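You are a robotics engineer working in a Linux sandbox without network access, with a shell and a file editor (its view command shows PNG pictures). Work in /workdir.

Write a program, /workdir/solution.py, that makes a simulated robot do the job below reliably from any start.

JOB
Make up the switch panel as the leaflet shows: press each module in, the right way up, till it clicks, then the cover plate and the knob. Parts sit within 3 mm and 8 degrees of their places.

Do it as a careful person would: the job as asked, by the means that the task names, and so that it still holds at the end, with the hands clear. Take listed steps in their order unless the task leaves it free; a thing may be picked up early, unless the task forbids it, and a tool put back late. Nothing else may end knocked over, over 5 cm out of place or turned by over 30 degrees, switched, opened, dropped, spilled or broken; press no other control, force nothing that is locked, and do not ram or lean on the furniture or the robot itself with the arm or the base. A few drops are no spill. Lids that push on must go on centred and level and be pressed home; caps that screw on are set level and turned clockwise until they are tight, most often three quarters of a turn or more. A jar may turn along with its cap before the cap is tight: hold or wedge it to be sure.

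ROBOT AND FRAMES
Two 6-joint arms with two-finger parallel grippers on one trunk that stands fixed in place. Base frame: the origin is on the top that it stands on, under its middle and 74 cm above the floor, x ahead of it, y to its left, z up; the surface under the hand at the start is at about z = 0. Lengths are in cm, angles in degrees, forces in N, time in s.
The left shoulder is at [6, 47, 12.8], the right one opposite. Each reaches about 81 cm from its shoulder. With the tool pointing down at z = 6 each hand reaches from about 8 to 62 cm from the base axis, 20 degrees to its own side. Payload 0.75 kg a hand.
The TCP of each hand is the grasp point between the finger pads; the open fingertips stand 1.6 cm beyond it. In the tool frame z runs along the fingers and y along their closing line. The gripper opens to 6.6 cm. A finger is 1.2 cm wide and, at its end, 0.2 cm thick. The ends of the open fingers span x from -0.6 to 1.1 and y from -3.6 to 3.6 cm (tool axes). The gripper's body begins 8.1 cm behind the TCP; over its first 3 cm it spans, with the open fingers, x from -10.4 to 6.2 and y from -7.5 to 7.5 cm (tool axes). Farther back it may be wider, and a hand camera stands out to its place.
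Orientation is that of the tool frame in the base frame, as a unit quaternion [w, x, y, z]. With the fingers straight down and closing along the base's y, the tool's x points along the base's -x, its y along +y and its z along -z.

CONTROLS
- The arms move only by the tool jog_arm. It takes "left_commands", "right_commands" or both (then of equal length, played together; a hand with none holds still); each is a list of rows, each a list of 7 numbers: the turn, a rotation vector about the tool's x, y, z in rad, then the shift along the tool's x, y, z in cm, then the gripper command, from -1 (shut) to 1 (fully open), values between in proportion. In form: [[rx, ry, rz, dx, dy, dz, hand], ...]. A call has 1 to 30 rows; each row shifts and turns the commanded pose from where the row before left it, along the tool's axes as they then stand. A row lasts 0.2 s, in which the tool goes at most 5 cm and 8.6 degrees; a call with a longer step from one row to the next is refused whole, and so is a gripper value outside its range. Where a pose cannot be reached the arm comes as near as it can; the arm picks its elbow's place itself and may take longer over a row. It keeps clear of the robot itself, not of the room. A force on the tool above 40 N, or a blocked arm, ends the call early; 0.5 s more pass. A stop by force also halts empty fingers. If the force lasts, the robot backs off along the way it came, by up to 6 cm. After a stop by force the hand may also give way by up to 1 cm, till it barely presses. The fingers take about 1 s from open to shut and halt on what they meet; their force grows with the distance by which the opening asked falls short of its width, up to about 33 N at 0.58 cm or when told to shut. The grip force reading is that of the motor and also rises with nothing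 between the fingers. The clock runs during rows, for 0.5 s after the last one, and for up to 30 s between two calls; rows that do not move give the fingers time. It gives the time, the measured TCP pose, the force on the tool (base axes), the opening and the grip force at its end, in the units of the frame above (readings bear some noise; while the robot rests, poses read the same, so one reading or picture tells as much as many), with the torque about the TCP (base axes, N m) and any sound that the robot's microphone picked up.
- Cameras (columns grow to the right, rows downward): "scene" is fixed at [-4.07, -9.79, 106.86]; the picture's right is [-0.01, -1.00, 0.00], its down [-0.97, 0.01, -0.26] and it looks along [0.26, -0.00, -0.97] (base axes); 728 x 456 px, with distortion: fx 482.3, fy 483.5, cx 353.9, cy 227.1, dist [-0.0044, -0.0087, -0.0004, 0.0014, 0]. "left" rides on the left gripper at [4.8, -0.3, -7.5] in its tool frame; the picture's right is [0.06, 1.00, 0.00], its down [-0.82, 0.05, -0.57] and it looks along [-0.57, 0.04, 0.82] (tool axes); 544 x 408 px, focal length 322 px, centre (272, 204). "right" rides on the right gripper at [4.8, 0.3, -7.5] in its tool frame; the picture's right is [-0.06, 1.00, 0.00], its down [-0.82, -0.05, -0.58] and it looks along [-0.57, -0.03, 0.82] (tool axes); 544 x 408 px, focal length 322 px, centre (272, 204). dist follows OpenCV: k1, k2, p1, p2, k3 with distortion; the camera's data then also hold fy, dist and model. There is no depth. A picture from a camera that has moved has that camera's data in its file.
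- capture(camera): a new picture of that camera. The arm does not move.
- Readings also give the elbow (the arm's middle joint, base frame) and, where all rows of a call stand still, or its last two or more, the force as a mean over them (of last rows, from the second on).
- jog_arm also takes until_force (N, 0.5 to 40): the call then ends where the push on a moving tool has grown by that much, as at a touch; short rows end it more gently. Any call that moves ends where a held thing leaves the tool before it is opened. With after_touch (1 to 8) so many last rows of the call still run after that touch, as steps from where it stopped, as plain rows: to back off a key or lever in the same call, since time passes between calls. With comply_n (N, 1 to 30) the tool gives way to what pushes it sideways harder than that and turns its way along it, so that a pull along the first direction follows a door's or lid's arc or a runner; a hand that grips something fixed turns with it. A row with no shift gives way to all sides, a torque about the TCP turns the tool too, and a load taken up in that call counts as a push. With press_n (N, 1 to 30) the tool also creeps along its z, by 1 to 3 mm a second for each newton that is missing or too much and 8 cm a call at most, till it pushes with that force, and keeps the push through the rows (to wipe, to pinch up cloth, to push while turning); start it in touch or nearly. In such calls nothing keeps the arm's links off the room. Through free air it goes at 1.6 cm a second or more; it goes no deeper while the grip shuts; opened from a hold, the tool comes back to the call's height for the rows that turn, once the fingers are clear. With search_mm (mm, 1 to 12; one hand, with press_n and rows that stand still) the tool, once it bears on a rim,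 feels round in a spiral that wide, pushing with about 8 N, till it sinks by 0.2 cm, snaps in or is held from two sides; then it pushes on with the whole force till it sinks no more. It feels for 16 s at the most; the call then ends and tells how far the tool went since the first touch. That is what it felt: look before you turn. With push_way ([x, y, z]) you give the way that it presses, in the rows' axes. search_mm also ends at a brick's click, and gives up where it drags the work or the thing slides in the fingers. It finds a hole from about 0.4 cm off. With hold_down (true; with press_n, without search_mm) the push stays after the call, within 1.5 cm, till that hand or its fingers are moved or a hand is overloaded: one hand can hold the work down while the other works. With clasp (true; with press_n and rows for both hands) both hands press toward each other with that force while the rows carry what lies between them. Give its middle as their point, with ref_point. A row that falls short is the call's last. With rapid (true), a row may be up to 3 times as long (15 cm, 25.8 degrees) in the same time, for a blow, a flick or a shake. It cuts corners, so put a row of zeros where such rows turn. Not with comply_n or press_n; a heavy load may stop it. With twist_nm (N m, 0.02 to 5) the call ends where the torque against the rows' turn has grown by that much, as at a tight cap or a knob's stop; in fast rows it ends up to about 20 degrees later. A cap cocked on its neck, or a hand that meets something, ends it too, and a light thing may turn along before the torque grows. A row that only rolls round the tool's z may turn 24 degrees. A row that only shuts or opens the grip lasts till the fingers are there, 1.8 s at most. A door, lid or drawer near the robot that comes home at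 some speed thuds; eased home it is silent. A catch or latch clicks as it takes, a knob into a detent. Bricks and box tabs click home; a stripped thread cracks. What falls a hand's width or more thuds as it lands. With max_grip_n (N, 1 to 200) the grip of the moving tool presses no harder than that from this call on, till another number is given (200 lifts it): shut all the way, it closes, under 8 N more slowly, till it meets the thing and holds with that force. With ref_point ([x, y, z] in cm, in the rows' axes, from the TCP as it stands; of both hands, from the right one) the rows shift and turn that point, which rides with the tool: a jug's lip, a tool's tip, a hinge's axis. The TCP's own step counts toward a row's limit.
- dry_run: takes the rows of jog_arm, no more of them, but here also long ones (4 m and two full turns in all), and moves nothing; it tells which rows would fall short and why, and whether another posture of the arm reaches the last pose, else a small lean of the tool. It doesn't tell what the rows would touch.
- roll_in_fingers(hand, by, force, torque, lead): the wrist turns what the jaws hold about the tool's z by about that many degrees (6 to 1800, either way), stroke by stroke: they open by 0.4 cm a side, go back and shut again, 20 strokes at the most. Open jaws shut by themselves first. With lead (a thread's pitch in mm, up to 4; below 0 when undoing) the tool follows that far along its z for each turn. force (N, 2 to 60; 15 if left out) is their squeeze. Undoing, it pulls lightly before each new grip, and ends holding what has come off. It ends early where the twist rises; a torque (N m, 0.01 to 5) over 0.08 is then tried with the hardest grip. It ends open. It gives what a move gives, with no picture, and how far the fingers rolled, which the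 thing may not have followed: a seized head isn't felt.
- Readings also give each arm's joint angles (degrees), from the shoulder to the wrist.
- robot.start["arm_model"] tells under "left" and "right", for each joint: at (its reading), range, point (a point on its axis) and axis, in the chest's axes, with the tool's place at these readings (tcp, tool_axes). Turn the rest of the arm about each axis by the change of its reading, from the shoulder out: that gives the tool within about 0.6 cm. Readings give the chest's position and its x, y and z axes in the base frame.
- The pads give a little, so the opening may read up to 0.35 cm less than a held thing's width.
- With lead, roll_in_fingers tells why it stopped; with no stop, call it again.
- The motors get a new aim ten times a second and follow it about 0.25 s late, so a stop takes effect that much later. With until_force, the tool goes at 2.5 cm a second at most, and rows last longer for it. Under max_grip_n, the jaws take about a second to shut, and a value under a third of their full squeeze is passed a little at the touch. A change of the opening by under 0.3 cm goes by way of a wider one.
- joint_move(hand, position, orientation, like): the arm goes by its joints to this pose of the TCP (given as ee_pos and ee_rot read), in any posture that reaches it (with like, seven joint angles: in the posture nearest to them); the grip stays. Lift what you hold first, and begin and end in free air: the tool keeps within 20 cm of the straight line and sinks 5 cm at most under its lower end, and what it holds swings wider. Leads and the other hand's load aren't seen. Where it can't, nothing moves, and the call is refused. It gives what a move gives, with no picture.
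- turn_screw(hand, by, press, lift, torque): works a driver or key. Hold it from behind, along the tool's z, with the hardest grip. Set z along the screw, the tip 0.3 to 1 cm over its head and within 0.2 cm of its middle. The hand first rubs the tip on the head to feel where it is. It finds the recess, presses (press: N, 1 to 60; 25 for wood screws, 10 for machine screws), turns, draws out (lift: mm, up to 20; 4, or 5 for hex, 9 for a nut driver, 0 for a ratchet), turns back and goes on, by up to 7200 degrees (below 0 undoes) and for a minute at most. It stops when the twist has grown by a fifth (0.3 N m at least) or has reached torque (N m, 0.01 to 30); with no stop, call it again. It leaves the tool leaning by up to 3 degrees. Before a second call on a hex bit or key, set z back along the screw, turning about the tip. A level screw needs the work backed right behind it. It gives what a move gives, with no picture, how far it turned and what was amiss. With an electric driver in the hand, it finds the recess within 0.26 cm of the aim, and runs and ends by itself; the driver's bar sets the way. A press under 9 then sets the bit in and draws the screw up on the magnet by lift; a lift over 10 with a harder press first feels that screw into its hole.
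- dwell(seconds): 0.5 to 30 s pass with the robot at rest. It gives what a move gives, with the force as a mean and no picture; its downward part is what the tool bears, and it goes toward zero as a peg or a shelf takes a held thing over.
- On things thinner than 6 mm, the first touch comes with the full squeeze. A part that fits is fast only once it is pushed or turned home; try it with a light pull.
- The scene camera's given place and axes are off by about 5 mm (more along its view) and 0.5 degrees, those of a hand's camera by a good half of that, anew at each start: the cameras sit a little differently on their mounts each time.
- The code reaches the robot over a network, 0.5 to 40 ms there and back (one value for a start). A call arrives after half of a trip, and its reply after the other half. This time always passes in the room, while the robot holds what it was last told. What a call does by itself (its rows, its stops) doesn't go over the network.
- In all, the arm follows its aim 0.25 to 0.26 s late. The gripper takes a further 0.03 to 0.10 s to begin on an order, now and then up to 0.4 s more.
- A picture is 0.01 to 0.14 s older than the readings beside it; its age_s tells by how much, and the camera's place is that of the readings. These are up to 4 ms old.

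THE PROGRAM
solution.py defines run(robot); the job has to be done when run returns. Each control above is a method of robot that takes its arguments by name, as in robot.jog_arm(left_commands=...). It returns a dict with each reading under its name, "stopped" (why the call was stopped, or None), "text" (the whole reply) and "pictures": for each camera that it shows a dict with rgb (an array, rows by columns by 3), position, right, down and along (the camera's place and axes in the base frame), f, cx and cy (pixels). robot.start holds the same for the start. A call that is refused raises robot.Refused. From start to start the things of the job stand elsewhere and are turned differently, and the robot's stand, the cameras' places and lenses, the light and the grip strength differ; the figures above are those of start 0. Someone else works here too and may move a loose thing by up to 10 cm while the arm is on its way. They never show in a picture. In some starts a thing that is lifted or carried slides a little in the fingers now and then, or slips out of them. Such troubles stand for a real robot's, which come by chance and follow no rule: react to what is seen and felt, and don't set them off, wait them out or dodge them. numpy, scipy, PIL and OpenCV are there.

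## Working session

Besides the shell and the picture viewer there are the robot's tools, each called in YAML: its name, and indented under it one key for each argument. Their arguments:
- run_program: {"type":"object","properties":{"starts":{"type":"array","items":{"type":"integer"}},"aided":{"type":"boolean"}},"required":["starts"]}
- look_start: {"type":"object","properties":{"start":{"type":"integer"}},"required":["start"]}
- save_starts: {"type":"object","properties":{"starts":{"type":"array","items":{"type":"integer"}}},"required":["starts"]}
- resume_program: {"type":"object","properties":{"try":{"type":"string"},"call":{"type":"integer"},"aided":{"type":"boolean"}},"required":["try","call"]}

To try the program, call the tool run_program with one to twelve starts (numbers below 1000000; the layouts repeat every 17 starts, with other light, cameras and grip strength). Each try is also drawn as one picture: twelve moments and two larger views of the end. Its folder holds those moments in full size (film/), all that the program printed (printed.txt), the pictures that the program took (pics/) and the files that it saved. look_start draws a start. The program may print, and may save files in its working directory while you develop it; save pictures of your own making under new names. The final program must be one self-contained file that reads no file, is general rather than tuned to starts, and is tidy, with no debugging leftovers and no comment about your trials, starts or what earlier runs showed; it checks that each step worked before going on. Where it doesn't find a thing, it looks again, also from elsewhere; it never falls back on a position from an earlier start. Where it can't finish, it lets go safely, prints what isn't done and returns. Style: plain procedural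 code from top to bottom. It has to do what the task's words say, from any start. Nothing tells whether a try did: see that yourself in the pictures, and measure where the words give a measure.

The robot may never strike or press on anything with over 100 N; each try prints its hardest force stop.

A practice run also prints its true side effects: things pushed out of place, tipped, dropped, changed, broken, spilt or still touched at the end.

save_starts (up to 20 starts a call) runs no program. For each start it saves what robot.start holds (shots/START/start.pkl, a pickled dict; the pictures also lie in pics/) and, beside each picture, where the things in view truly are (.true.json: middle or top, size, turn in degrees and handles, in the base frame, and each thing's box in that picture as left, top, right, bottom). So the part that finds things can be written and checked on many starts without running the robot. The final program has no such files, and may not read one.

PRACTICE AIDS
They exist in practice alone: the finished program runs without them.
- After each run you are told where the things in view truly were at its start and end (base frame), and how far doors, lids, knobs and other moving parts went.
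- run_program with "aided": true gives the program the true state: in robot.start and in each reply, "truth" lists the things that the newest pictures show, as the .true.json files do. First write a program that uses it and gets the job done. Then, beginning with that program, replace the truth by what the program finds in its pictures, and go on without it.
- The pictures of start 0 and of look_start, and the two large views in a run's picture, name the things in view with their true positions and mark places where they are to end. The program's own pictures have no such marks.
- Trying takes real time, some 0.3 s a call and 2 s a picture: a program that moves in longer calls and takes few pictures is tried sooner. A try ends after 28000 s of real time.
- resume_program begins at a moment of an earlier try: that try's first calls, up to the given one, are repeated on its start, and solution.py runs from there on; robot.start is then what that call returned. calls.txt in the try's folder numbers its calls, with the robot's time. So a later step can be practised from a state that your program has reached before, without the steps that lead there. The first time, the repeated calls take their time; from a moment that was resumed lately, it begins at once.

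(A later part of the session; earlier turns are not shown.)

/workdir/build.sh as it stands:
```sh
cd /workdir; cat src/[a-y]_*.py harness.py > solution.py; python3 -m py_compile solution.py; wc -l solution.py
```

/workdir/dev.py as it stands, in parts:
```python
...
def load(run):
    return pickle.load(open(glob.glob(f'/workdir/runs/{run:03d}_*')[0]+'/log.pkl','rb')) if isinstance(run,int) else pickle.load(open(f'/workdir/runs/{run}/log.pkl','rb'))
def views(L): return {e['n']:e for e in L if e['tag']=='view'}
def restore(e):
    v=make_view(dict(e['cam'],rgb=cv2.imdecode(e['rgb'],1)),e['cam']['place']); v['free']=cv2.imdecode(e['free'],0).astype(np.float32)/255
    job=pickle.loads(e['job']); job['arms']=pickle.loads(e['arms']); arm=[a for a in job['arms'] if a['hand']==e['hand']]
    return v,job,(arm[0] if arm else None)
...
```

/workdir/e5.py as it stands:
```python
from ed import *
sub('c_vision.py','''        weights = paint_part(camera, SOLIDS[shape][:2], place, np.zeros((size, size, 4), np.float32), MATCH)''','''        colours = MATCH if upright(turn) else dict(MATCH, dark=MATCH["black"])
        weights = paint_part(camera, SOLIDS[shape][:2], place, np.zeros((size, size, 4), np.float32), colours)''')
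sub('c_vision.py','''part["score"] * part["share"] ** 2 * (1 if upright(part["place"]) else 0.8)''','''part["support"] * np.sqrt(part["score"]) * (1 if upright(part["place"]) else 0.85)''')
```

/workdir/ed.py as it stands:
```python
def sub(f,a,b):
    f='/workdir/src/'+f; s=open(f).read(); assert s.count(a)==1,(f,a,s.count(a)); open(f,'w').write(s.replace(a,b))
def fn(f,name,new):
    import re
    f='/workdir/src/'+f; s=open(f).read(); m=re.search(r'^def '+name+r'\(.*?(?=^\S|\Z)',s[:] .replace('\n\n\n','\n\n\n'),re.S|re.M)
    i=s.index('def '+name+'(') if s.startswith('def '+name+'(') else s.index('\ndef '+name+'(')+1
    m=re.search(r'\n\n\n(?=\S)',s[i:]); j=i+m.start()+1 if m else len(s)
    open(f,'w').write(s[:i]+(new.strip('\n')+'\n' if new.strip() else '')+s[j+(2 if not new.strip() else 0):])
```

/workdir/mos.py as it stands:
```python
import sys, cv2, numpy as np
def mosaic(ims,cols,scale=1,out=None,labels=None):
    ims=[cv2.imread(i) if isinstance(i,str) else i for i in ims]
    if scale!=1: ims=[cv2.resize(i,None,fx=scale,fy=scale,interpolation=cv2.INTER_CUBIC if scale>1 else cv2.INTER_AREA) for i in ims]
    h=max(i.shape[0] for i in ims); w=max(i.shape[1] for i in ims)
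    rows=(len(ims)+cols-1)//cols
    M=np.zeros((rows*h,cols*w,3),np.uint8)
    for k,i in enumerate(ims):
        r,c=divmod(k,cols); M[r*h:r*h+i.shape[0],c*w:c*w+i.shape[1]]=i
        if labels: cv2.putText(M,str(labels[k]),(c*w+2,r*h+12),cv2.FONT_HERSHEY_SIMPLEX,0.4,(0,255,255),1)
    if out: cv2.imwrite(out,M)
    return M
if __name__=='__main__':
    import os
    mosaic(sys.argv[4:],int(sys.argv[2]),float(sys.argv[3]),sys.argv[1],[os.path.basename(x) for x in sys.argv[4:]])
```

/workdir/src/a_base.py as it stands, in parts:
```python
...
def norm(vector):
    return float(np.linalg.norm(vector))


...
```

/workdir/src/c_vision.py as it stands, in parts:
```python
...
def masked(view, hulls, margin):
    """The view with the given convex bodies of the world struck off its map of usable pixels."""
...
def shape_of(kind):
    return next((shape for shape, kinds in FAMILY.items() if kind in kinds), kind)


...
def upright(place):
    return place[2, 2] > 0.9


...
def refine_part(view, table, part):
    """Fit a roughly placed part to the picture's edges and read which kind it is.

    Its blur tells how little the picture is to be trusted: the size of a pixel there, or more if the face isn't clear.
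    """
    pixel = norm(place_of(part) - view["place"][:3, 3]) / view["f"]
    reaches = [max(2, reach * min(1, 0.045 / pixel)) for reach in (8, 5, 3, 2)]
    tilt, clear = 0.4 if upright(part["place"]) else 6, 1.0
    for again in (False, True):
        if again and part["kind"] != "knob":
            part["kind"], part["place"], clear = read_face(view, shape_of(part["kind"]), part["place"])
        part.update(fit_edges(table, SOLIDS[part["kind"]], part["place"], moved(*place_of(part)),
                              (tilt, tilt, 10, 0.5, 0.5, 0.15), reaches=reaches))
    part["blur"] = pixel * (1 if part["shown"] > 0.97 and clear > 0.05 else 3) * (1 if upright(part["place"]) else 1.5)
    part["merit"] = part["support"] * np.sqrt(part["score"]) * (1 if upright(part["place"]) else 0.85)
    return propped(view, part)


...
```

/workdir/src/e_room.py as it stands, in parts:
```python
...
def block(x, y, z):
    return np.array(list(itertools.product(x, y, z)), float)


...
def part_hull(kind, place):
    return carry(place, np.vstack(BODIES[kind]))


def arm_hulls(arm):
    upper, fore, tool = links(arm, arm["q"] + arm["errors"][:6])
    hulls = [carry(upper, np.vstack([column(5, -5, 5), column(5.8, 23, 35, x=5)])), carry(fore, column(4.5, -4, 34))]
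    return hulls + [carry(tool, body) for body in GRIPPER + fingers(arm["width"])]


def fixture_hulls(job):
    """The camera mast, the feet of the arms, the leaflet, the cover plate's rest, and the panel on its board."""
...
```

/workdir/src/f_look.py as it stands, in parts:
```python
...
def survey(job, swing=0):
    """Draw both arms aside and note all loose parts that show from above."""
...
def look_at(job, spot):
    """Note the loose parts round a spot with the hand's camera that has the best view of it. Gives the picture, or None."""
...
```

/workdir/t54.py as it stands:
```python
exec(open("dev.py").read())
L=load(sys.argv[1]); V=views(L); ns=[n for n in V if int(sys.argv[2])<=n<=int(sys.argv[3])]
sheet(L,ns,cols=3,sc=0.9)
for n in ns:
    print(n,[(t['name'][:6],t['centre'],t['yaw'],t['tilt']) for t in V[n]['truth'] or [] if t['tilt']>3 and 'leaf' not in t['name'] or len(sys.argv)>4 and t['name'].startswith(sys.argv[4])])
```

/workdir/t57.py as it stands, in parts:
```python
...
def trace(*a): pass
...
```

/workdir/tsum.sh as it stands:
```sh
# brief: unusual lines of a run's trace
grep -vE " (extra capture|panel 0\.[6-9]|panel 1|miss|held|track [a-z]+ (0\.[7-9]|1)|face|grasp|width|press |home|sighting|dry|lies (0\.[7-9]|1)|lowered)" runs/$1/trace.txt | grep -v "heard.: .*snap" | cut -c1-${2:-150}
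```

```bash
cd /workdir && python3 - <<'EOF'
from ed import *
sub('c_vision.py','''part["support"] * np.sqrt(part["score"]) * (1 if upright(part["place"]) else 0.85)''','''part["score"] * part["share"] ** 2 * (1 if upright(part["place"]) else 0.8)''')
EOF
for r in 020_start5 020_start12; do echo $r; bash tsum.sh $r 130| grep -vE " (STEP|plan|cover|errors|frame)"; done; python3 t42.py 020_start5 020_start12 020_start8 | cut -c1-110
```

```text
020_start5
  38   81.4 parts [('cover', 39.0, -37.0), ('regulator', 41.0, -2.0), ('socket', 44.0, 16.0), ('plain', 34.0, 21.0), ('socket', 31
  42   92.1 track plain 0.03 [ 2.12 -0.17 -3.86 -0.13  0.62  0.17]
  52  113.5 SLID 0.20 0.89 [-0.05 -9.37  0.42  0.07  0.01  0.68]
 179  338.4 LOOK FURTHER plain 0
 181  342.4 parts [('cover', 39.0, -37.0), ('socket', 43.0, 16.0), ('knob', 11.0, 18.0), ('blank', 23.0, 9.0), ('socket', 30.0, 3.
 181  342.4 LOOK FURTHER plain [11.35 -2.81  1.7 ]
 183  348.9 LOOK FURTHER plain [23.09  8.84  1.66]
 186  359.6 LOOK FURTHER plain [ 38.98 -37.38   2.01]
 189  366.7 LOOK FURTHER plain [43.33 15.8   1.74]
 192  372.3 LOOK FURTHER plain [40.37 -1.65  1.71]
 195  380.8 LOOK FURTHER plain 45
 198  386.9 parts [('cover', 39.0, -37.0), ('knob', 11.0, 18.0), ('charger', 35.0, 12.0), ('red', 11.0, -3.0), ('blank', 23.0, 9.0
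 198  386.9 LOOK FURTHER plain -45
 201  398.7 parts [('cover', 39.0, -37.0), ('knob', 11.0, 18.0), ('charger', 35.0, 12.0), ('red', 11.0, -3.0), ('blank', 23.0, 9.0
 201  398.7 LOOK FURTHER plain [ -6.  -56.    1.5]
 201  398.7 LOOK FURTHER plain [ -6.  -42.    1.5]
 205  416.8 LOOK FURTHER plain [ -6.  -28.    1.5]
 207  423.6 LOOK FURTHER plain [ -6.  -14.    1.5]
 209  427.0 LOOK FURTHER plain [-6.   0.   1.5]
 213  442.1 LOOK FURTHER plain [-6.  14.   1.5]
 216  451.1 LOOK FURTHER plain [-6.  28.   1.5]
 218  454.5 LOOK FURTHER plain [-6.  42.   1.5]
 220  462.6 LOOK FURTHER plain [-6.  56.   1.5]
 220  462.6 LOOK FURTHER plain [ 8.  56.   1.5]
 224  481.8 LOOK FURTHER plain [ 8.  42.   1.5]
 224  481.8 LOOK FURTHER plain [ 8.  28.   1.5]
 227  493.7 LOOK FURTHER plain [ 8.  14.   1.5]
 229  496.7 LOOK FURTHER plain [8.  0.  1.5]
 231  499.1 LOOK FURTHER plain [  8.  -14.    1.5]
 234  509.0 LOOK FURTHER plain [  8.  -28.    1.5]
 613 1109.3 rubbed [ 0.06 -0.01 -0.39]
 663 1190.4 lies 0.67 [ 0.44  1.31 -0.    0.02 -0.01 -0.07]
020_start12
  22   52.2 parts [('cover', 25.0, -21.0), ('regulator', 32.0, 9.0), ('socket', 28.0, 33.0), ('socket', 32.0, 18.0), ('blank', 3.0
 137  207.0 extra jog_arm {'left hand out of reach, approached as far as the arm can': "row 5 (row 5: the arm would meet the robot
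 137  207.0 DID NOT FOLLOW False [ 0.25 -1.33 -0.71  0.43  2.03 -0.92]
 562  577.2 panel 0.24 [-0.09 -0.09  0.08  0.36 -0.27 -0.15]
 571  589.7 panel 0.24 [-0.07 -0.08  0.01  0.36 -0.23 -0.14]
 578  599.7 panel 0.37 [-0.08 -0.    0.73  0.42 -0.21  0.04]
 702  726.9 SLID 0.66 0.77 [-1.    1.75 -0.7  -0.08  0.19  0.03]
 705  735.6 panel 0.23 [-0.33 -0.04  0.21 -0.24 -0.47 -0.11]
 707  737.4 panel 0.24 [-0.38 -0.04  0.47 -0.16 -0.5  -0.11]
 709  742.3 SLID 0.40 0.65 [ 0.13  2.77  0.56 -0.16  0.    0.64]
 797  888.5 panel 0.17 [-0.05  0.04  0.18 -0.39 -0.06 -0.12]
 802  894.2 panel 0.18 [-0.04  0.04  0.49 -0.41 -0.17 -0.14]
 807  900.0 panel 0.17 [-0.07  0.05  0.06 -0.36 -0.03 -0.14]
 815  911.5 panel 0.18 [-0.01  0.04  0.18 -0.37 -0.02 -0.1 ]
 820  917.3 panel 0.17 [-0.05  0.02  0.44 -0.38 -0.05 -0.13]
 825  923.0 panel 0.19 [-0.15  0.05  0.28 -0.37 -0.2  -0.14]
 833  934.6 panel 0.16 [-0.11 -0.    0.29 -0.4  -0.1  -0.16]
 843  948.4 panel 0.46 [ 0.13  0.03  0.39  0.52 -0.06 -0.2 ]
020_start5
   82 r plain     est 1.39 true 1.50 err -0.11 xy -0.05 -0.05 tilt 1 | before 3.9 after 1.50 tilt 1
  111 r plain     est 1.36 true 1.50 err -0.14 xy +0.08 -0.10 tilt 1 | before 0.0 after 1.50 tilt 7
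  164 r plain     est 1.37 true 1.50 err -0.13 xy -0.05 -0.05 tilt 1 | before 0.0 after 1.50 tilt 1
  254 r plain     est 1.33 true 1.50 err -0.17 xy -0.05 -0.07 tilt 1 | before 0.0 after 1.50 tilt 1
  287 r red       est 1.46 true 1.60 err -0.14 xy -0.05 -0.06 tilt 1 | before 4.0 after 1.60 tilt 1
  318 r blank     est 1.38 true 1.40 err -0.02 xy +0.08 +0.07 tilt 1 | before 3.7 after 1.50 tilt 0
  348 r regulator est 1.42 true 1.45 err -0.03 xy +0.05 -0.06 tilt 2 | before 3.9 after 0.15 tilt 0
  381 l charger   est 1.59 true 1.70 err -0.11 xy +0.00 -0.02 tilt 1 | before 4.0 after 1.60 tilt 8
  432 r amber     est 1.42 true 1.60 err -0.18 xy -0.05 -0.07 tilt 1 | before 3.9 after 1.50 tilt 1
  462 r red       est 1.34 true 1.50 err -0.16 xy -0.06 -0.07 tilt 2 | before 3.9 after 1.50 tilt 2
  492 r socket    est 1.37 true 1.50 err -0.13 xy +0.02 -0.07 tilt 1 | before 4.0 after 0.20 tilt 0
  520 r red       est 1.42 true 1.50 err -0.08 xy -0.01 -0.07 tilt 2 | before 3.9 after 1.50 tilt 2
  569 r socket    est 1.49 true 1.60 err -0.11 xy +0.00 -0.07 tilt 1 | before 3.9 after 0.20 tilt 0
  603 r cover     est 0.70 true 0.85 err -0.15 xy -0.01 -0.00 tilt 0 | before 2.2 after 0.45 tilt 2
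  651 r knob      est 0.41 true 0.65 err -0.24 xy +0.08 +0.03 tilt 1 | before 2.1 after 0.15 tilt 0
020_start12
   42 l plain     est 1.41 true 1.50 err -0.09 xy +0.04 +0.03 tilt 1 | before 3.9 after 1.50 tilt 2
   75 l plain     est 1.50 true 1.60 err -0.10 xy +0.01 -0.06 tilt 1 | before 4.0 after 1.60 tilt 1
  111 r plain     est 1.53 true 1.70 err -0.17 xy -0.03 -0.00 tilt 1 | before 3.9 after 1.70 tilt 4
  254 l plain     est 1.43 true 1.60 err -0.17 xy -0.01 -0.09 tilt 1 | before 3.9 after 1.50 tilt 7
  295 l red       est 1.46 true 1.50 err -0.04 xy +0.01 -0.04 tilt 1 | before 3.7 after 1.50 tilt 2
  336 l blank     est 1.41 true 1.50 err -0.09 xy -0.02 +0.01 tilt 1 | before 3.8 after 1.50 tilt 3
  372 l regulator est 1.34 true 1.35 err -0.01 xy -0.04 -0.04 tilt 1 | before 4.0 after 0.15 tilt 0
  399 l charger   est 1.37 true 1.40 err -0.03 xy +0.01 -0.05 tilt 2 | before 3.9 after 1.40 tilt 7
  521 l amber     est 1.41 true 1.50 err -0.09 xy -0.03 +0.01 tilt 2 | before 4.0 after 1.50 tilt 5
  639 l red       est 1.35 true 1.50 err -0.15 xy +0.01 -0.01 tilt 1 | before 4.0 after 1.50 tilt 4
  670 l socket    est 1.46 true 1.60 err -0.14 xy -0.03 +0.03 tilt 1 | before 3.9 after 0.20 tilt 0
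  733 r red       est 1.61 true 1.70 err -0.09 xy +0.02 +0.02 tilt 0 | before 3.9 after 1.60 tilt 8
  767 l socket    est 1.46 true 1.50 err -0.04 xy +0.01 -0.04 tilt 0 | before 3.8 after 0.20 tilt 0
  843 r cover     est 0.84 true 0.85 err -0.01 xy +0.19 +0.07 tilt 1 | before 2.0 after 0.45 tilt 2
  886 l knob      est 0.63 true 0.65 err -0.02 xy +0.00 -0.03 tilt 0 | before 2.2 after 0.15 tilt 0
020_start8
   67 l plain     est 1.54 true 1.70 err -0.16 xy +0.04 -0.05 tilt 1 | before 4.0 after 1.60 tilt 9
   98 l plain     est 1.65 true 1.80 err -0.15 xy -0.04 -0.09 tilt 1 | before 4.0 after 1.60 tilt 3
  130 l plain     est 1.42 true 1.50 err -0.08 xy +0.04 -0.07 tilt 1 | before 3.9 after 1.50 tilt 1
  397 r red       est 1.30 true 1.40 err -0.10 xy +0.03 -0.05 tilt 1 | before 3.8 after 1.40 tilt 1
  455 r blank     est 1.35 true 1.40 err -0.05 xy +0.06 +0.07 tilt 1 | before 4.0 after 1.40 tilt 1
  501 r regulator est 1.45 true 1.45 err +0.00 xy +0.01 -0.04 tilt 2 | before 3.8 after 0.15 tilt 0
  533 l charger   est 1.52 true 1.60 err -0.08 xy +0.01 -0.04 tilt 1 | before 3.8 after 1.60 tilt 1
  567 r amber     est 1.45 true 1.50 err -0.05 xy +0.04 -0.00 tilt 1 | before 3.9 after 1.50 tilt 4
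  806 l red       est 1.55 true 1.60 err -0.05 xy +0.04 -0.02 tilt 0 | before 3.7 after 1.60 tilt 5
  838 r socket    est 1.39 true 1.50 err -0.11 xy +0.00 -0.06 tilt 1 | before 3.8 after 0.20 tilt 0
  967 r red       est 1.47 true 1.50 err -0.03 xy +0.02 +0.00 tilt 1 | before 3.9 after 1.50 tilt 4
 1019 r socket    est 1.34 true 1.40 err -0.06 xy +0.04 -0.06 tilt 1 | before 3.9 after 0.20 tilt 0
```

```bash
cd /workdir && grep -E "plan plain|parts" runs/020_start5/trace.txt | cut -c1-420 | head -14; python3 t54.py 020_start5 181 181 plain >/dev/null;  python3 - <<'EOF'
exec(open("dev.py").read())
V=views(load('020_start5'))
ims=[]
for n in (181,198):
    v,job,arm=restore(V[n]); print([(t['name'][:6],t['centre']) for t in V[n]['truth'] if 'plain' in t['name']])
    hulls = fixture_hulls(job) + [hull for other in job["arms"] for hull in arm_hulls(other)]+[part_hull('cover',p['place']) for p in job['parts'] if p['kind']=='cover']
    t=masked(v,hulls,2); im=(v['rgb']*(0.5+0.5*t['free'][...,None])).astype(np.uint8)[...,::-1]; ims.append(cv2.resize(im[50:400,100:650],None,fx=2,fy=2))
mosaic(ims,1,1,'v/a.png')
EOF
```

```text
  38   81.4 parts [('cover', 39.0, -37.0), ('regulator', 41.0, -2.0), ('socket', 44.0, 16.0), ('plain', 34.0, 21.0), ('socket', 31.0, 3.0), ('plain', 12.0, 4.0), ('blank', 23.0, 9.0), ('plain', 43.0, 5.0), ('red', 11.0, -3.0), ('charger', 35.0, 12.0), ('knob', 11.0, 19.0)]
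  38   81.4 plan plain 5.70 right [12.24  4.18] 4.50 [ 0.   -0.    0.    0.28  0.    2.82] [30.86 -7.1   4.38] 0
  42   92.1 plan plain 8.05 left [33.62 20.56] 4.50 [  0.   -16.     0.     0.21   0.     2.89] [30.86 -7.1   4.38] 0
  52  113.5 plan plain 10.18 left held 4.50 [-0.1  -6.63  0.41  0.29 -0.    3.52] [18.  4.  0.] None
  60  126.7 plan plain 5.11 right [17.99  4.21] 4.50 [  0.    -0.   180.    -0.28   0.     2.82] [30.86 -7.1   4.38] 0
  75  159.7 plan plain 5.00 right held 4.50 [ -0.38   0.05 179.77  -0.23  -0.01   2.92] [30.86 -7.1   4.38] 0
  97  191.3 plan plain 7.75 right [8.79 9.43] 4.50 [ 0.   -8.    0.    0.25  0.    2.86] [30.86 -9.35  4.38] 0
 105  203.4 plan plain 6.30 right held 4.50 [-0.11 -8.62  0.07  0.13  0.01  2.87] [30.86 -9.35  4.38] 0
 128  240.3 plan plain 11.15 left [42.52  5.47] 4.50 [0.   8.   0.   0.31 0.   2.78] [18.  4.  0.] None
 139  265.9 plan plain 10.23 left held 4.50 [-0.07  7.8  -0.1   0.31 -0.01  2.76] [18.  4.  0.] None
 148  283.8 plan plain 5.09 right [17.93  4.19] 4.50 [  0.    -0.   180.    -0.28   0.     2.82] [ 30.86 -11.6    4.38] 0
 158  308.4 plan plain 5.28 right held 4.50 [  0.19   0.21 179.74  -0.27  -0.02   2.77] [ 30.86 -11.6    4.38] 0
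 181  342.4 parts [('cover', 39.0, -37.0), ('socket', 43.0, 16.0), ('knob', 11.0, 18.0), ('blank', 23.0, 9.0), ('socket', 30.0, 3.0), ('regulator', 40.0, -2.0), ('charger', 35.0, 12.0), ('red', 11.0, -3.0)]
 198  386.9 parts [('cover', 39.0, -37.0), ('knob', 11.0, 18.0), ('charger', 35.0, 12.0), ('red', 11.0, -3.0), ('blank', 23.0, 9.0), ('socket', 43.0, 16.0), ('regulator', 40.0, -2.0), ('socket', 30.0, 3.0)]
[('plain ', [31.2, -9.4, 4.7]), ('plain ', [25.5, -31.3, 1.7]), ('plain ', [31.2, -7.1, 4.7]), ('plain ', [31.2, -11.6, 4.7])]
[('plain ', [31.2, -9.4, 4.7]), ('plain ', [25.5, -31.3, 1.7]), ('plain ', [31.2, -7.1, 4.7]), ('plain ', [31.2, -11.6, 4.7])]
```

View /workdir/v/a.png

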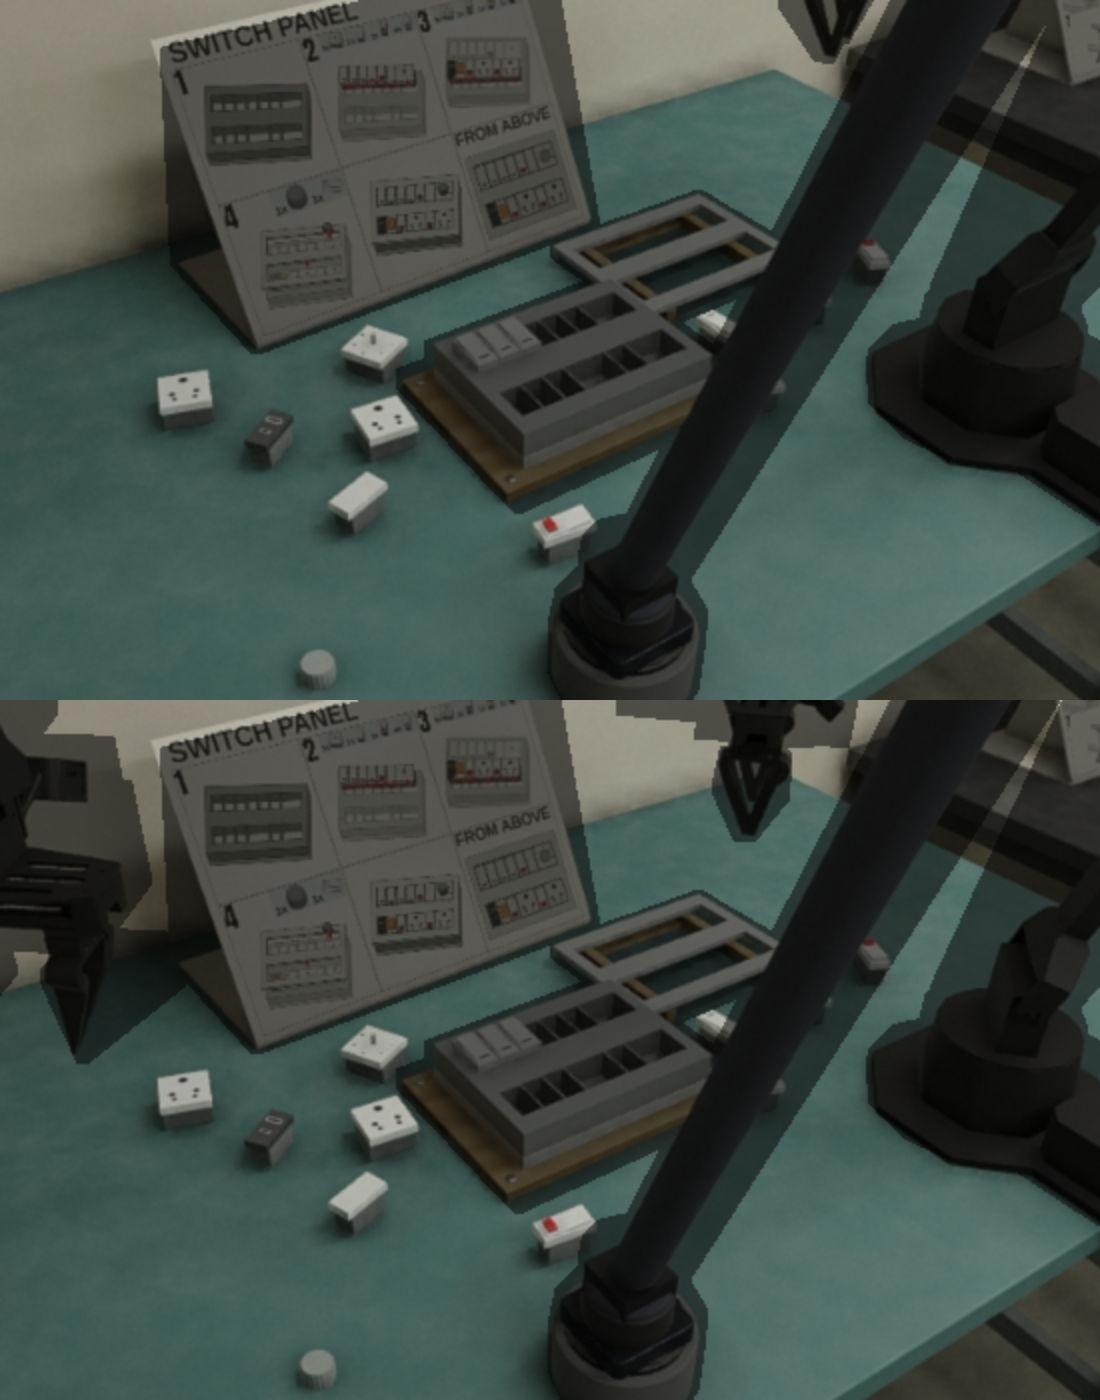

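```bash
cd /workdir && python3 - <<'EOF'
from ed import *
fn('f_look.py','look_further','''
def look_further(job, kind):
    """Take the next look for a part of this kind. False once all have been taken.

    The first is from above; then come near looks at the parts that may have been mistaken, looks from above
    with the arms elsewhere, and near looks all over the table.
    """
    job["upset"] |= len(job["looked"]) > 0
    alike = [part for part in job["parts"] if shape_of(part["kind"]) == shape_of(kind) and part["blur"] > 0.04]
    doubtful = sorted(alike, key=lambda part: -part["blur"])
    doubtful += [part for part in job["parts"] if part["blur"] > 0.1 and part["kind"] != "cover"]
    grid = sorted(block(range(-6, 51, 14), range(-56, 57, 14), (1.5,)), key=lambda spot: norm(spot - job["frame"][:3, 3]))
    for where in [0, 45, -45] if kind == "cover" else [0, *map(place_of, doubtful), 45, -45, *grid]:
        if not any(np.shape(where) == np.shape(other) and norm(where - other) < 3 for other in job["looked"]):
            trace("LOOK FURTHER", kind, where)
            job["looked"].append(where)
            if np.shape(where):
                look_at(job, where)
            else:
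                survey(job, where)
            return True
    return False
''')
EOF
bash build.sh
```

```text
1868 solution.py
```

run_program:
  starts: [8,11,13,14,15,16]
  aided: true

```text
start 8: the program ran to its end; ended at 1125 s after 974 calls; force stops 0; side effects: none; picture: runs/021_start8/film.png
truly, at the start (base frame, cm): plain rocker module middle [22.0, 8.0, 1.7], turned 176.0 degrees; plain rocker module middle [7.0, -34.8, 1.7], turned -11.0 degrees; plain rocker module middle [15.0, 24.2, 1.7], turned -119.0 degrees; plain rocker module middle [36.6, 17.5, 1.7], turned 84.0 degrees; red-lit rocker module middle [2.5, -20.8, 1.8], turned 90.0 degrees; blank module middle [22.8, 19.4, 1.5], turned -87.0 degrees; fan regulator module middle [39.0, 9.0, 2.1], turned -63.0 degrees; black charger module middle [29.3, 11.6, 1.5], turned 172.0 degrees; amber lamp module middle [12.8, -29.4, 1.7], turned -116.0 degrees; red-lit rocker module middle [3.3, 11.4, 1.8], turned 65.0 degrees; socket module middle [37.7, -1.3, 1.5], turned -174.0 degrees; red-lit rocker module middle [-4.0, -37.4, 1.8], turned -179.0 degrees; socket module middle [35.3, 24.9, 1.5], turned 171.0 degrees; grey regulator knob middle [8.8, 17.4, 0.8], turned -133.0 degrees; white cover plate middle [29.2, -35.7, 2.0], turned -87.0 degrees; beech plate rest middle [29.2, -35.7, 0.8], turned -87.0 degrees
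truly, at the end (base frame, cm): plain rocker module middle [26.2, -4.4, 4.8], turned -90.0 degrees; plain rocker module middle [26.2, -8.9, 4.7], turned -90.0 degrees; plain rocker module middle [26.2, -2.1, 4.7], turned -90.0 degrees; plain rocker module middle [26.2, -6.6, 4.8], turned -90.0 degrees; red-lit rocker module middle [26.2, -11.1, 4.8], turned -90.0 degrees; blank module middle [26.2, -13.4, 4.5], turned -90.0 degrees; fan regulator module middle [26.1, -16.8, 5.1], turned -90.0 degrees; black charger module middle [18.9, -2.1, 4.5], turned -90.0 degrees; amber lamp module middle [18.8, -4.4, 4.7], turned -90.0 degrees; red-lit rocker module middle [18.9, -6.6, 4.8], turned -90.0 degrees; socket module middle [18.8, -10.0, 4.5], turned -90.0 degrees; red-lit rocker module middle [18.9, -13.4, 4.8], turned -90.0 degrees; socket module middle [18.8, -16.7, 4.5], turned -90.0 degrees; grey regulator knob middle [26.1, -16.8, 6.9], turned 121.0 degrees; white cover plate middle [22.5, -10.0, 5.6], turned 90.0 degrees; beech plate rest middle [29.2, -35.7, 0.8], turned -87.0 degrees
wall 1144 cpu 59 sim 1125 calls 974

start 11: the program ran to its end; ended at 1432 s after 665 calls; force stops 0; side effects: none; picture: runs/021_start11/film.png
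truly, at the start (base frame, cm): plain rocker module middle [12.9, 21.2, 1.7], turned -103.0 degrees; plain rocker module middle [23.1, -13.7, 1.7], turned 125.0 degrees; plain rocker module middle [35.2, 40.4, 1.7], turned -174.0 degrees; plain rocker module middle [47.1, 31.2, 1.7], turned 112.0 degrees; red-lit rocker module middle [7.9, -4.7, 1.8], turned 11.0 degrees; blank module middle [24.9, 33.0, 1.5], turned -60.0 degrees; fan regulator module middle [41.7, 23.8, 2.1], turned -78.0 degrees; black charger module middle [20.7, 22.8, 1.5], turned -73.0 degrees; amber lamp module middle [9.5, -26.2, 1.7], turned -94.0 degrees; red-lit rocker module middle [11.7, 27.4, 1.8], turned 66.0 degrees; socket module middle [33.7, 20.3, 1.5], turned -168.0 degrees; red-lit rocker module middle [23.7, -34.6, 1.8], turned 37.0 degrees; socket module middle [45.8, 40.6, 1.5], turned -79.0 degrees; grey regulator knob middle [23.1, 39.4, 0.8], turned 154.0 degrees; white cover plate middle [36.6, -18.8, 2.0], turned -93.0 degrees; beech plate rest middle [36.6, -18.8, 0.8], turned -93.0 degrees
truly, at the end (base frame, cm): plain rocker module middle [31.2, 12.9, 4.8], turned -90.0 degrees; plain rocker module middle [31.2, 6.1, 4.7], turned -90.0 degrees; plain rocker module middle [31.2, 10.6, 4.7], turned -90.0 degrees; plain rocker module middle [31.2, 8.4, 4.8], turned -90.0 degrees; red-lit rocker module middle [23.9, 1.6, 4.8], turned -90.0 degrees; blank module middle [31.2, 1.6, 4.5], turned -90.0 degrees; fan regulator module middle [31.2, -1.8, 5.1], turned -90.0 degrees; black charger module middle [23.9, 12.9, 4.5], turned -90.0 degrees; amber lamp module middle [23.9, 10.6, 4.7], turned -90.0 degrees; red-lit rocker module middle [31.2, 3.9, 4.9], turned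 -90.0 degrees; socket module middle [33.7, 20.3, 1.5], turned -168.0 degrees; red-lit rocker module middle [23.9, 8.3, 4.9], turned -90.0 degrees; socket module middle [23.8, 5.0, 4.5], turned -90.0 degrees; grey regulator knob middle [23.1, 39.4, 0.8], turned 154.0 degrees; white cover plate middle [36.6, -18.8, 2.0], turned -93.0 degrees; beech plate rest middle [36.6, -18.8, 0.8], turned -93.0 degrees
Not done: socket, cover, knob
wall 1399 cpu 209 sim 1432 calls 665

start 13: the program ran to its end; ended at 1005 s after 650 calls; force stops 0; side effects: none; picture: runs/021_start13/film.png
truly, at the start (base frame, cm): plain rocker module middle [5.0, 10.7, 1.7], turned 73.0 degrees; plain rocker module middle [5.2, -13.5, 1.7], turned 63.0 degrees; plain rocker module middle [23.9, 32.3, 1.7], turned 52.0 degrees; plain rocker module middle [36.0, 25.1, 1.7], turned -121.0 degrees; red-lit rocker module middle [22.8, -23.4, 1.8], turned 64.0 degrees; blank module middle [14.9, 26.7, 1.5], turned -159.0 degrees; fan regulator module middle [35.9, 11.0, 2.1], turned -87.0 degrees; black charger module middle [23.8, 24.9, 1.5], turned 31.0 degrees; amber lamp module middle [0.7, -29.4, 1.7], turned 92.0 degrees; red-lit rocker module middle [13.4, 16.6, 1.8], turned 54.0 degrees; socket module middle [21.7, 15.6, 1.5], turned 166.0 degrees; red-lit rocker module middle [21.8, -33.8, 1.8], turned -56.0 degrees; socket module middle [41.4, 34.3, 1.5], turned 121.0 degrees; grey regulator knob middle [-0.2, 27.6, 0.8], turned -167.0 degrees; white cover plate middle [38.8, -32.2, 2.0], turned -88.0 degrees; beech plate rest middle [38.8, -32.2, 0.8], turned -88.0 degrees
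truly, at the end (base frame, cm): plain rocker module middle [26.2, -3.9, 4.7], turned -90.0 degrees; plain rocker module middle [26.2, 0.6, 4.7], turned -90.0 degrees; plain rocker module middle [26.2, 2.9, 4.9], turned -90.0 degrees; plain rocker module middle [26.2, -1.6, 4.7], turned -90.0 degrees; red-lit rocker module middle [18.9, -8.4, 4.8], turned -90.0 degrees; blank module middle [26.2, -8.4, 4.5], turned -90.0 degrees; fan regulator module middle [26.1, -11.8, 5.1], turned -90.0 degrees; black charger module middle [18.9, 2.9, 4.5], turned -90.0 degrees; amber lamp module middle [18.9, 0.6, 4.7], turned 90.0 degrees; red-lit rocker module middle [18.9, -1.6, 4.8], turned -90.0 degrees; socket module middle [18.8, -5.0, 4.5], turned -90.0 degrees; red-lit rocker module middle [26.2, -6.1, 4.8], turned -90.0 degrees; socket module middle [18.8, -11.8, 4.5], turned -90.0 degrees; grey regulator knob middle [26.1, -11.8, 6.9], turned 31.0 degrees; white cover plate middle [22.5, -5.0, 5.6], turned 90.0 degrees; beech plate rest middle [38.8, -32.2, 0.8], turned -88.0 degrees
wall 1020 cpu 51 sim 1005 calls 650

start 14: the program ran to its end; ended at 911 s after 543 calls; force stops 0; side effects: none; picture: runs/021_start14/film.png
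truly, at the start (base frame, cm): plain rocker module middle [0.8, 14.1, 1.7], turned 57.0 degrees; plain rocker module middle [26.0, -12.0, 1.7], turned -11.0 degrees; plain rocker module middle [31.7, 40.6, 1.7], turned 96.0 degrees; plain rocker module middle [50.8, 25.5, 1.7], turned -83.0 degrees; red-lit rocker module middle [12.1, -3.0, 1.8], turned -83.0 degrees; blank module middle [7.4, 21.7, 1.5], turned 110.0 degrees; fan regulator module middle [46.8, 16.6, 2.1], turned -93.0 degrees; black charger module middle [29.4, 32.2, 1.5], turned -66.0 degrees; amber lamp module middle [12.6, -14.6, 1.7], turned 118.0 degrees; red-lit rocker module middle [20.4, 26.1, 1.8], turned -177.0 degrees; socket module middle [30.7, 22.8, 1.5], turned -105.0 degrees; red-lit rocker module middle [22.2, -30.3, 1.8], turned -123.0 degrees; socket module middle [46.8, 37.4, 1.5], turned 51.0 degrees; grey regulator knob middle [19.7, 34.7, 0.8], turned 167.0 degrees; white cover plate middle [38.3, -20.2, 2.0], turned -95.0 degrees; beech plate rest middle [38.3, -20.2, 0.8], turned -95.0 degrees
truly, at the end (base frame, cm): plain rocker module middle [31.2, 10.6, 4.7], turned -90.0 degrees; plain rocker module middle [31.2, 8.4, 4.8], turned -90.0 degrees; plain rocker module middle [31.2, 12.9, 4.7], turned -90.0 degrees; plain rocker module middle [31.2, 6.1, 4.7], turned -90.0 degrees; red-lit rocker module middle [23.9, 8.4, 4.8], turned -90.0 degrees; blank module middle [31.2, 1.6, 4.5], turned 90.0 degrees; fan regulator module middle [31.1, -1.8, 5.1], turned -90.0 degrees; black charger module middle [23.9, 12.9, 4.5], turned -90.0 degrees; amber lamp module middle [23.9, 10.6, 4.7], turned 90.0 degrees; red-lit rocker module middle [31.2, 3.9, 4.8], turned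 -90.0 degrees; socket module middle [23.8, 5.0, 4.5], turned -90.0 degrees; red-lit rocker module middle [23.8, 1.6, 4.8], turned -90.0 degrees; socket module middle [23.8, -1.8, 4.5], turned -90.0 degrees; grey regulator knob middle [31.1, -1.8, 6.9], turned -167.0 degrees; white cover plate middle [27.5, 5.0, 5.6], turned -90.0 degrees; beech plate rest middle [38.3, -20.2, 0.8], turned -95.0 degrees
wall 924 cpu 49 sim 911 calls 543

start 15: the program ran to its end; ended at 1752 s after 1881 calls; force stops 0; side effects: none; picture: runs/021_start15/film.png
truly, at the start (base frame, cm): plain rocker module middle [12.2, 21.7, 1.7], turned -60.0 degrees; plain rocker module middle [9.8, -20.3, 1.7], turned -20.0 degrees; plain rocker module middle [27.7, 43.3, 1.7], turned 76.0 degrees; plain rocker module middle [28.3, 35.8, 1.7], turned -106.0 degrees; red-lit rocker module middle [23.7, -10.5, 1.8], turned -38.0 degrees; blank module middle [23.8, 29.6, 1.5], turned -66.0 degrees; fan regulator module middle [40.5, 23.3, 2.1], turned -27.0 degrees; black charger module middle [31.6, 31.0, 1.5], turned -89.0 degrees; amber lamp module middle [20.7, -19.9, 1.7], turned 159.0 degrees; red-lit rocker module middle [24.8, 24.1, 1.8], turned 59.0 degrees; socket module middle [32.9, 23.6, 1.5], turned -128.0 degrees; red-lit rocker module middle [18.6, -38.4, 1.8], turned 119.0 degrees; socket module middle [47.1, 32.9, 1.5], turned 130.0 degrees; grey regulator knob middle [9.6, 35.8, 0.8], turned 5.0 degrees; white cover plate middle [35.8, -27.6, 2.0], turned -87.0 degrees; beech plate rest middle [35.8, -27.6, 0.8], turned -87.0 degrees
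truly, at the end (base frame, cm): plain rocker module middle [31.2, 10.6, 4.7], turned -90.0 degrees; plain rocker module middle [31.2, 6.1, 4.7], turned -90.0 degrees; plain rocker module middle [31.2, 12.9, 4.7], turned -90.0 degrees; plain rocker module middle [31.2, 8.4, 4.7], turned -90.0 degrees; red-lit rocker module middle [23.9, 8.4, 4.8], turned -90.0 degrees; blank module middle [31.2, 1.6, 4.5], turned -90.0 degrees; fan regulator module middle [31.1, -1.8, 5.1], turned -90.0 degrees; black charger module middle [23.9, 12.9, 4.5], turned -90.0 degrees; amber lamp module middle [23.9, 10.6, 4.7], turned -90.0 degrees; red-lit rocker module middle [31.2, 3.9, 4.8], turned -90.0 degrees; socket module middle [23.8, 5.0, 4.5], turned -90.0 degrees; red-lit rocker module middle [23.9, 1.6, 4.8], turned -90.0 degrees; socket module middle [23.9, -1.7, 4.5], turned -90.0 degrees; grey regulator knob middle [9.6, 35.8, 0.8], turned 5.0 degrees; white cover plate middle [27.5, 5.0, 5.6], turned -90.0 degrees; beech plate rest middle [35.8, -27.6, 0.8], turned -87.0 degrees
Not done: knob
wall 1796 cpu 170 sim 1752 calls 1881

start 16: the program ran to its end; ended at 1001 s after 582 calls; force stops 0; side effects: none; picture: runs/021_start16/film.png
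truly, at the start (base frame, cm): plain rocker module middle [6.2, 9.2, 1.7], turned 44.0 degrees; plain rocker module middle [21.8, -33.3, 1.7], turned 126.0 degrees; plain rocker module middle [16.7, 22.5, 1.7], turned -57.0 degrees; plain rocker module middle [41.4, 10.1, 1.7], turned -120.0 degrees; red-lit rocker module middle [8.0, -18.5, 1.8], turned 23.0 degrees; blank module middle [23.0, 31.3, 1.5], turned 62.0 degrees; fan regulator module middle [42.6, -6.2, 2.1], turned -76.0 degrees; black charger module middle [42.7, 20.6, 1.5], turned 14.0 degrees; amber lamp module middle [5.4, -33.3, 1.7], turned 67.0 degrees; red-lit rocker module middle [27.3, 21.3, 1.8], turned 16.0 degrees; socket module middle [26.8, 12.1, 1.5], turned 8.0 degrees; red-lit rocker module middle [20.6, -45.4, 1.8], turned 63.0 degrees; socket module middle [33.9, 32.5, 1.5], turned 78.0 degrees; grey regulator knob middle [11.7, 34.3, 0.8], turned 39.0 degrees; white cover plate middle [37.9, -33.9, 2.0], turned -101.0 degrees; leaflet middle [62.3, -2.8, 13.3], turned -90.0 degrees
truly, at the end (base frame, cm): plain rocker module middle [31.2, -1.6, 4.7], turned -90.0 degrees; plain rocker module middle [31.2, 0.6, 4.7], turned -90.0 degrees; plain rocker module middle [31.2, -3.9, 4.8], turned -90.0 degrees; plain rocker module middle [31.2, 2.9, 4.7], turned -90.0 degrees; red-lit rocker module middle [31.2, -6.1, 4.8], turned -90.0 degrees; blank module middle [31.2, -8.4, 4.6], turned 90.0 degrees; fan regulator module middle [31.2, -11.7, 5.1], turned -90.0 degrees; black charger module middle [23.9, 2.9, 4.5], turned -90.0 degrees; amber lamp module middle [23.8, 0.6, 4.7], turned -90.0 degrees; red-lit rocker module middle [23.9, -1.6, 4.8], turned -90.0 degrees; socket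 module middle [23.9, -11.7, 4.5], turned -90.0 degrees; red-lit rocker module middle [23.9, -8.3, 4.9], turned -90.0 degrees; socket module middle [23.9, -5.0, 4.5], turned -90.0 degrees; grey regulator knob middle [11.7, 34.3, 0.8], turned 39.0 degrees; white cover plate middle [39.6, -16.2, 3.7], turned -92.0 degrees; beech plate rest middle [37.9, -33.9, 0.8], turned -101.0 degrees
Not done: cover, knob
wall 1020 cpu 95 sim 1001 calls 582
```

```bash
cd /workdir; echo 11; bash tsum.sh 021_start11 200 | awk '/STEP socket/{c++} c>=2' | head -24; echo 15; bash tsum.sh 021_start15 200 | awk '/STEP knob/{c++} c>=1' | head -14; echo 16; awk '/STEP cover/{c++} c>=1' runs/021_start16/trace.txt | grep -v "extra capture" | cut -c1-170 | head -40
```

```text
11
 428  723.5 STEP socket
 428  723.5 LOOK FURTHER socket 0
 430  729.0 cover 0.59 1.00 [  0.    -0.   -92.83  37.07 -18.65   1.6 ]
 430  729.0 parts [('cover', 37.0, -19.0), ('knob', 16.0, -43.0), ('knob', 24.0, 40.0), ('blank', 34.0, 21.0)]
 430  729.0 LOOK FURTHER socket [ 15.62 -42.95   0.78]
 432  737.2 LOOK FURTHER socket 45
 435  744.5 cover 0.49 1.00 [  0.    -0.   -92.79  37.07 -18.66   1.6 ]
 435  744.5 parts [('cover', 37.0, -19.0), ('knob', 16.0, -43.0), ('knob', 24.0, 40.0), ('blank', 34.0, 21.0)]
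 435  744.5 LOOK FURTHER socket -45
 438  762.1 cover 0.59 1.00 [  0.    -0.   -92.83  37.07 -18.65   1.6 ]
 438  762.1 parts [('cover', 37.0, -19.0), ('knob', 16.0, -43.0), ('knob', 24.0, 40.0), ('blank', 34.0, 21.0), ('charger', -11.0, -58.0)]
 438  762.1 LOOK FURTHER socket [-10.6  -58.16   1.35]
 438  762.1 LOOK FURTHER socket [22.   0.   1.5]
 442  782.7 LOOK FURTHER socket [36.   0.   1.5]
 444  785.5 LOOK FURTHER socket [22.  14.   1.5]
 446  788.9 LOOK FURTHER socket [36.  14.   1.5]
 448  791.8 LOOK FURTHER socket [ 22.  -14.    1.5]
 451  800.0 LOOK FURTHER socket [ 36.  -14.    1.5]
 453  802.8 LOOK FURTHER socket [8.  0.  1.5]
 456  812.6 LOOK FURTHER socket [ 8.  14.   1.5]
 458  815.5 LOOK FURTHER socket [50.   0.   1.5]
 461  824.8 LOOK FURTHER socket [50.  14.   1.5]
 463  827.8 LOOK FURTHER socket [22.  28.   1.5]
 465  834.9 LOOK FURTHER socket [36.  28.   1.5]
15
 632 1028.4 STEP knob
 640 1028.4 plan knob 11.59 left [10.04 35.86] 2.36 [ 23.51  23.51 -87.75  -0.    -0.79   1.61] [31.48 -1.94  6.8 ] 0
 652 1038.9 LOOK FURTHER knob 0
 654 1043.9 parts [('knob', 10.0, 36.0)]
 662 1043.9 LOOK FURTHER knob [10.44 35.84  0.6 ]
 674 1049.3 LOOK FURTHER knob 45
 677 1054.9 parts [('knob', 10.0, 36.0)]
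 687 1054.9 LOOK FURTHER knob -45
 690 1071.8 parts [('knob', 10.0, 36.0)]
 700 1071.8 LOOK FURTHER knob [22.   0.   1.5]
 714 1092.4 LOOK FURTHER knob [36.   0.   1.5]
 726 1094.9 LOOK FURTHER knob [22.  14.   1.5]
 738 1098.0 LOOK FURTHER knob [36.  14.   1.5]
 750 1100.5 LOOK FURTHER knob [ 22.  -14.    1.5]
16
 546  881.9 STEP cover
 546  881.9 plan cover 5.00 right [ 37.38 -34.03] 2.70 [  0.    -0.   180.    -0.28   0.     1.9 ] [27.3  -5.15  6.68] 0
 549  890.9 track cover 1.00 [-0.31 -0.28  0.54  0.45  0.09 -0.23]
 551  893.0 track cover 1.00 [ 0.26  0.47  0.21 -0.06 -0.01  0.  ]
 553  897.0 grasp [0.01 0.01 0.03]
 554  898.0 width 2.59 2.70
 556  900.7 held 1.00 1.00 [-0.58  0.06 -0.1   0.08 -0.02 -0.03]
 556  900.7 plan cover 5.06 right held 2.70 [  0.09  -0.9  179.9   -0.4   -0.03   1.84] [27.3  -5.15  6.68] 0
 557  903.2 STOPPED jog_arm stopped in row 10 (right hand): the held thing left the tool; the commanded pose is now the measured one
 557  903.2 extra jog_arm {'stopped': 'stopped in row 10 (right hand): the held thing left the tool; the commanded pose is now the measured one'}
 557  903.2 DID NOT FOLLOW False [-11.45  -5.12   9.8    0.07  -2.96  -7.65]
 557  903.2 LOST cover 0.00 [ 33.22 -12.27  11.83]
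 562  912.8 cover 0.25 0.44 [ -0.     0.   -92.12  45.21 -16.56   1.6 ]
 562  912.8 parts [('knob', 11.0, 34.0)]
 562  912.8 LOOK FURTHER cover 0
 563  912.8 cover 0.25 0.43 [ -0.    -0.   -91.95  45.21 -16.54   1.6 ]
 563  912.8 parts [('knob', 11.0, 34.0), ('blank', 40.0, -15.0), ('blank', 39.0, -23.0)]
 563  912.8 LOOK FURTHER cover 45
 566  932.5 cover 0.14 0.43 [ -0.     0.   -90.66  45.24 -16.49   1.6 ]
 566  932.5 parts [('knob', 11.0, 34.0), ('blank', 40.0, -15.0), ('blank', 39.0, -23.0), ('blank', 45.0, -11.0)]
 566  932.5 LOOK FURTHER cover -45
 569  944.6 cover 0.25 0.44 [ -0.     0.   -91.66  45.18 -16.49   1.6 ]
 569  944.6 parts [('knob', 11.0, 34.0), ('blank', 39.0, -23.0), ('socket', 39.0, -8.0), ('blank', 40.0, -15.0)]
 569  944.6 STEP cover
 569  944.6 LOOK FURTHER cover 0
 572  957.2 cover 0.25 0.41 [ -0.     0.   -91.71  45.21 -16.53   1.6 ]
 572  957.2 parts [('knob', 11.0, 34.0), ('blank', 39.0, -23.0), ('socket', 39.0, -8.0), ('blank', 40.0, -15.0), ('knob', 35.0, -23.0)]
 572  957.2 plan knob 25.08 right [ 35.22 -22.71] 2.36 [-142.8     0.    109.58   -0.99    0.      0.24] [  5.31 -17.6    1.17] None
 574  969.4 track blank 0.50 [-2.24  0.02 -0.2  -0.04 -0.82  0.19]
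 574  969.4 LOOK FURTHER cover 45
 577  976.2 cover 0.18 0.46 [ -0.     0.   -91.6   45.17 -16.53   1.6 ]
 577  976.2 parts [('knob', 11.0, 34.0), ('blank', 40.0, -15.0), ('socket', 39.0, -8.0)]
 577  976.2 LOOK FURTHER cover -45
 580  988.8 cover 0.25 0.43 [ -0.     0.   -91.8   45.2  -16.52   1.6 ]
 580  988.8 parts [('knob', 11.0, 34.0), ('socket', 39.0, -8.0), ('blank', 39.0, -23.0), ('blank', 40.0, -15.0)]
```

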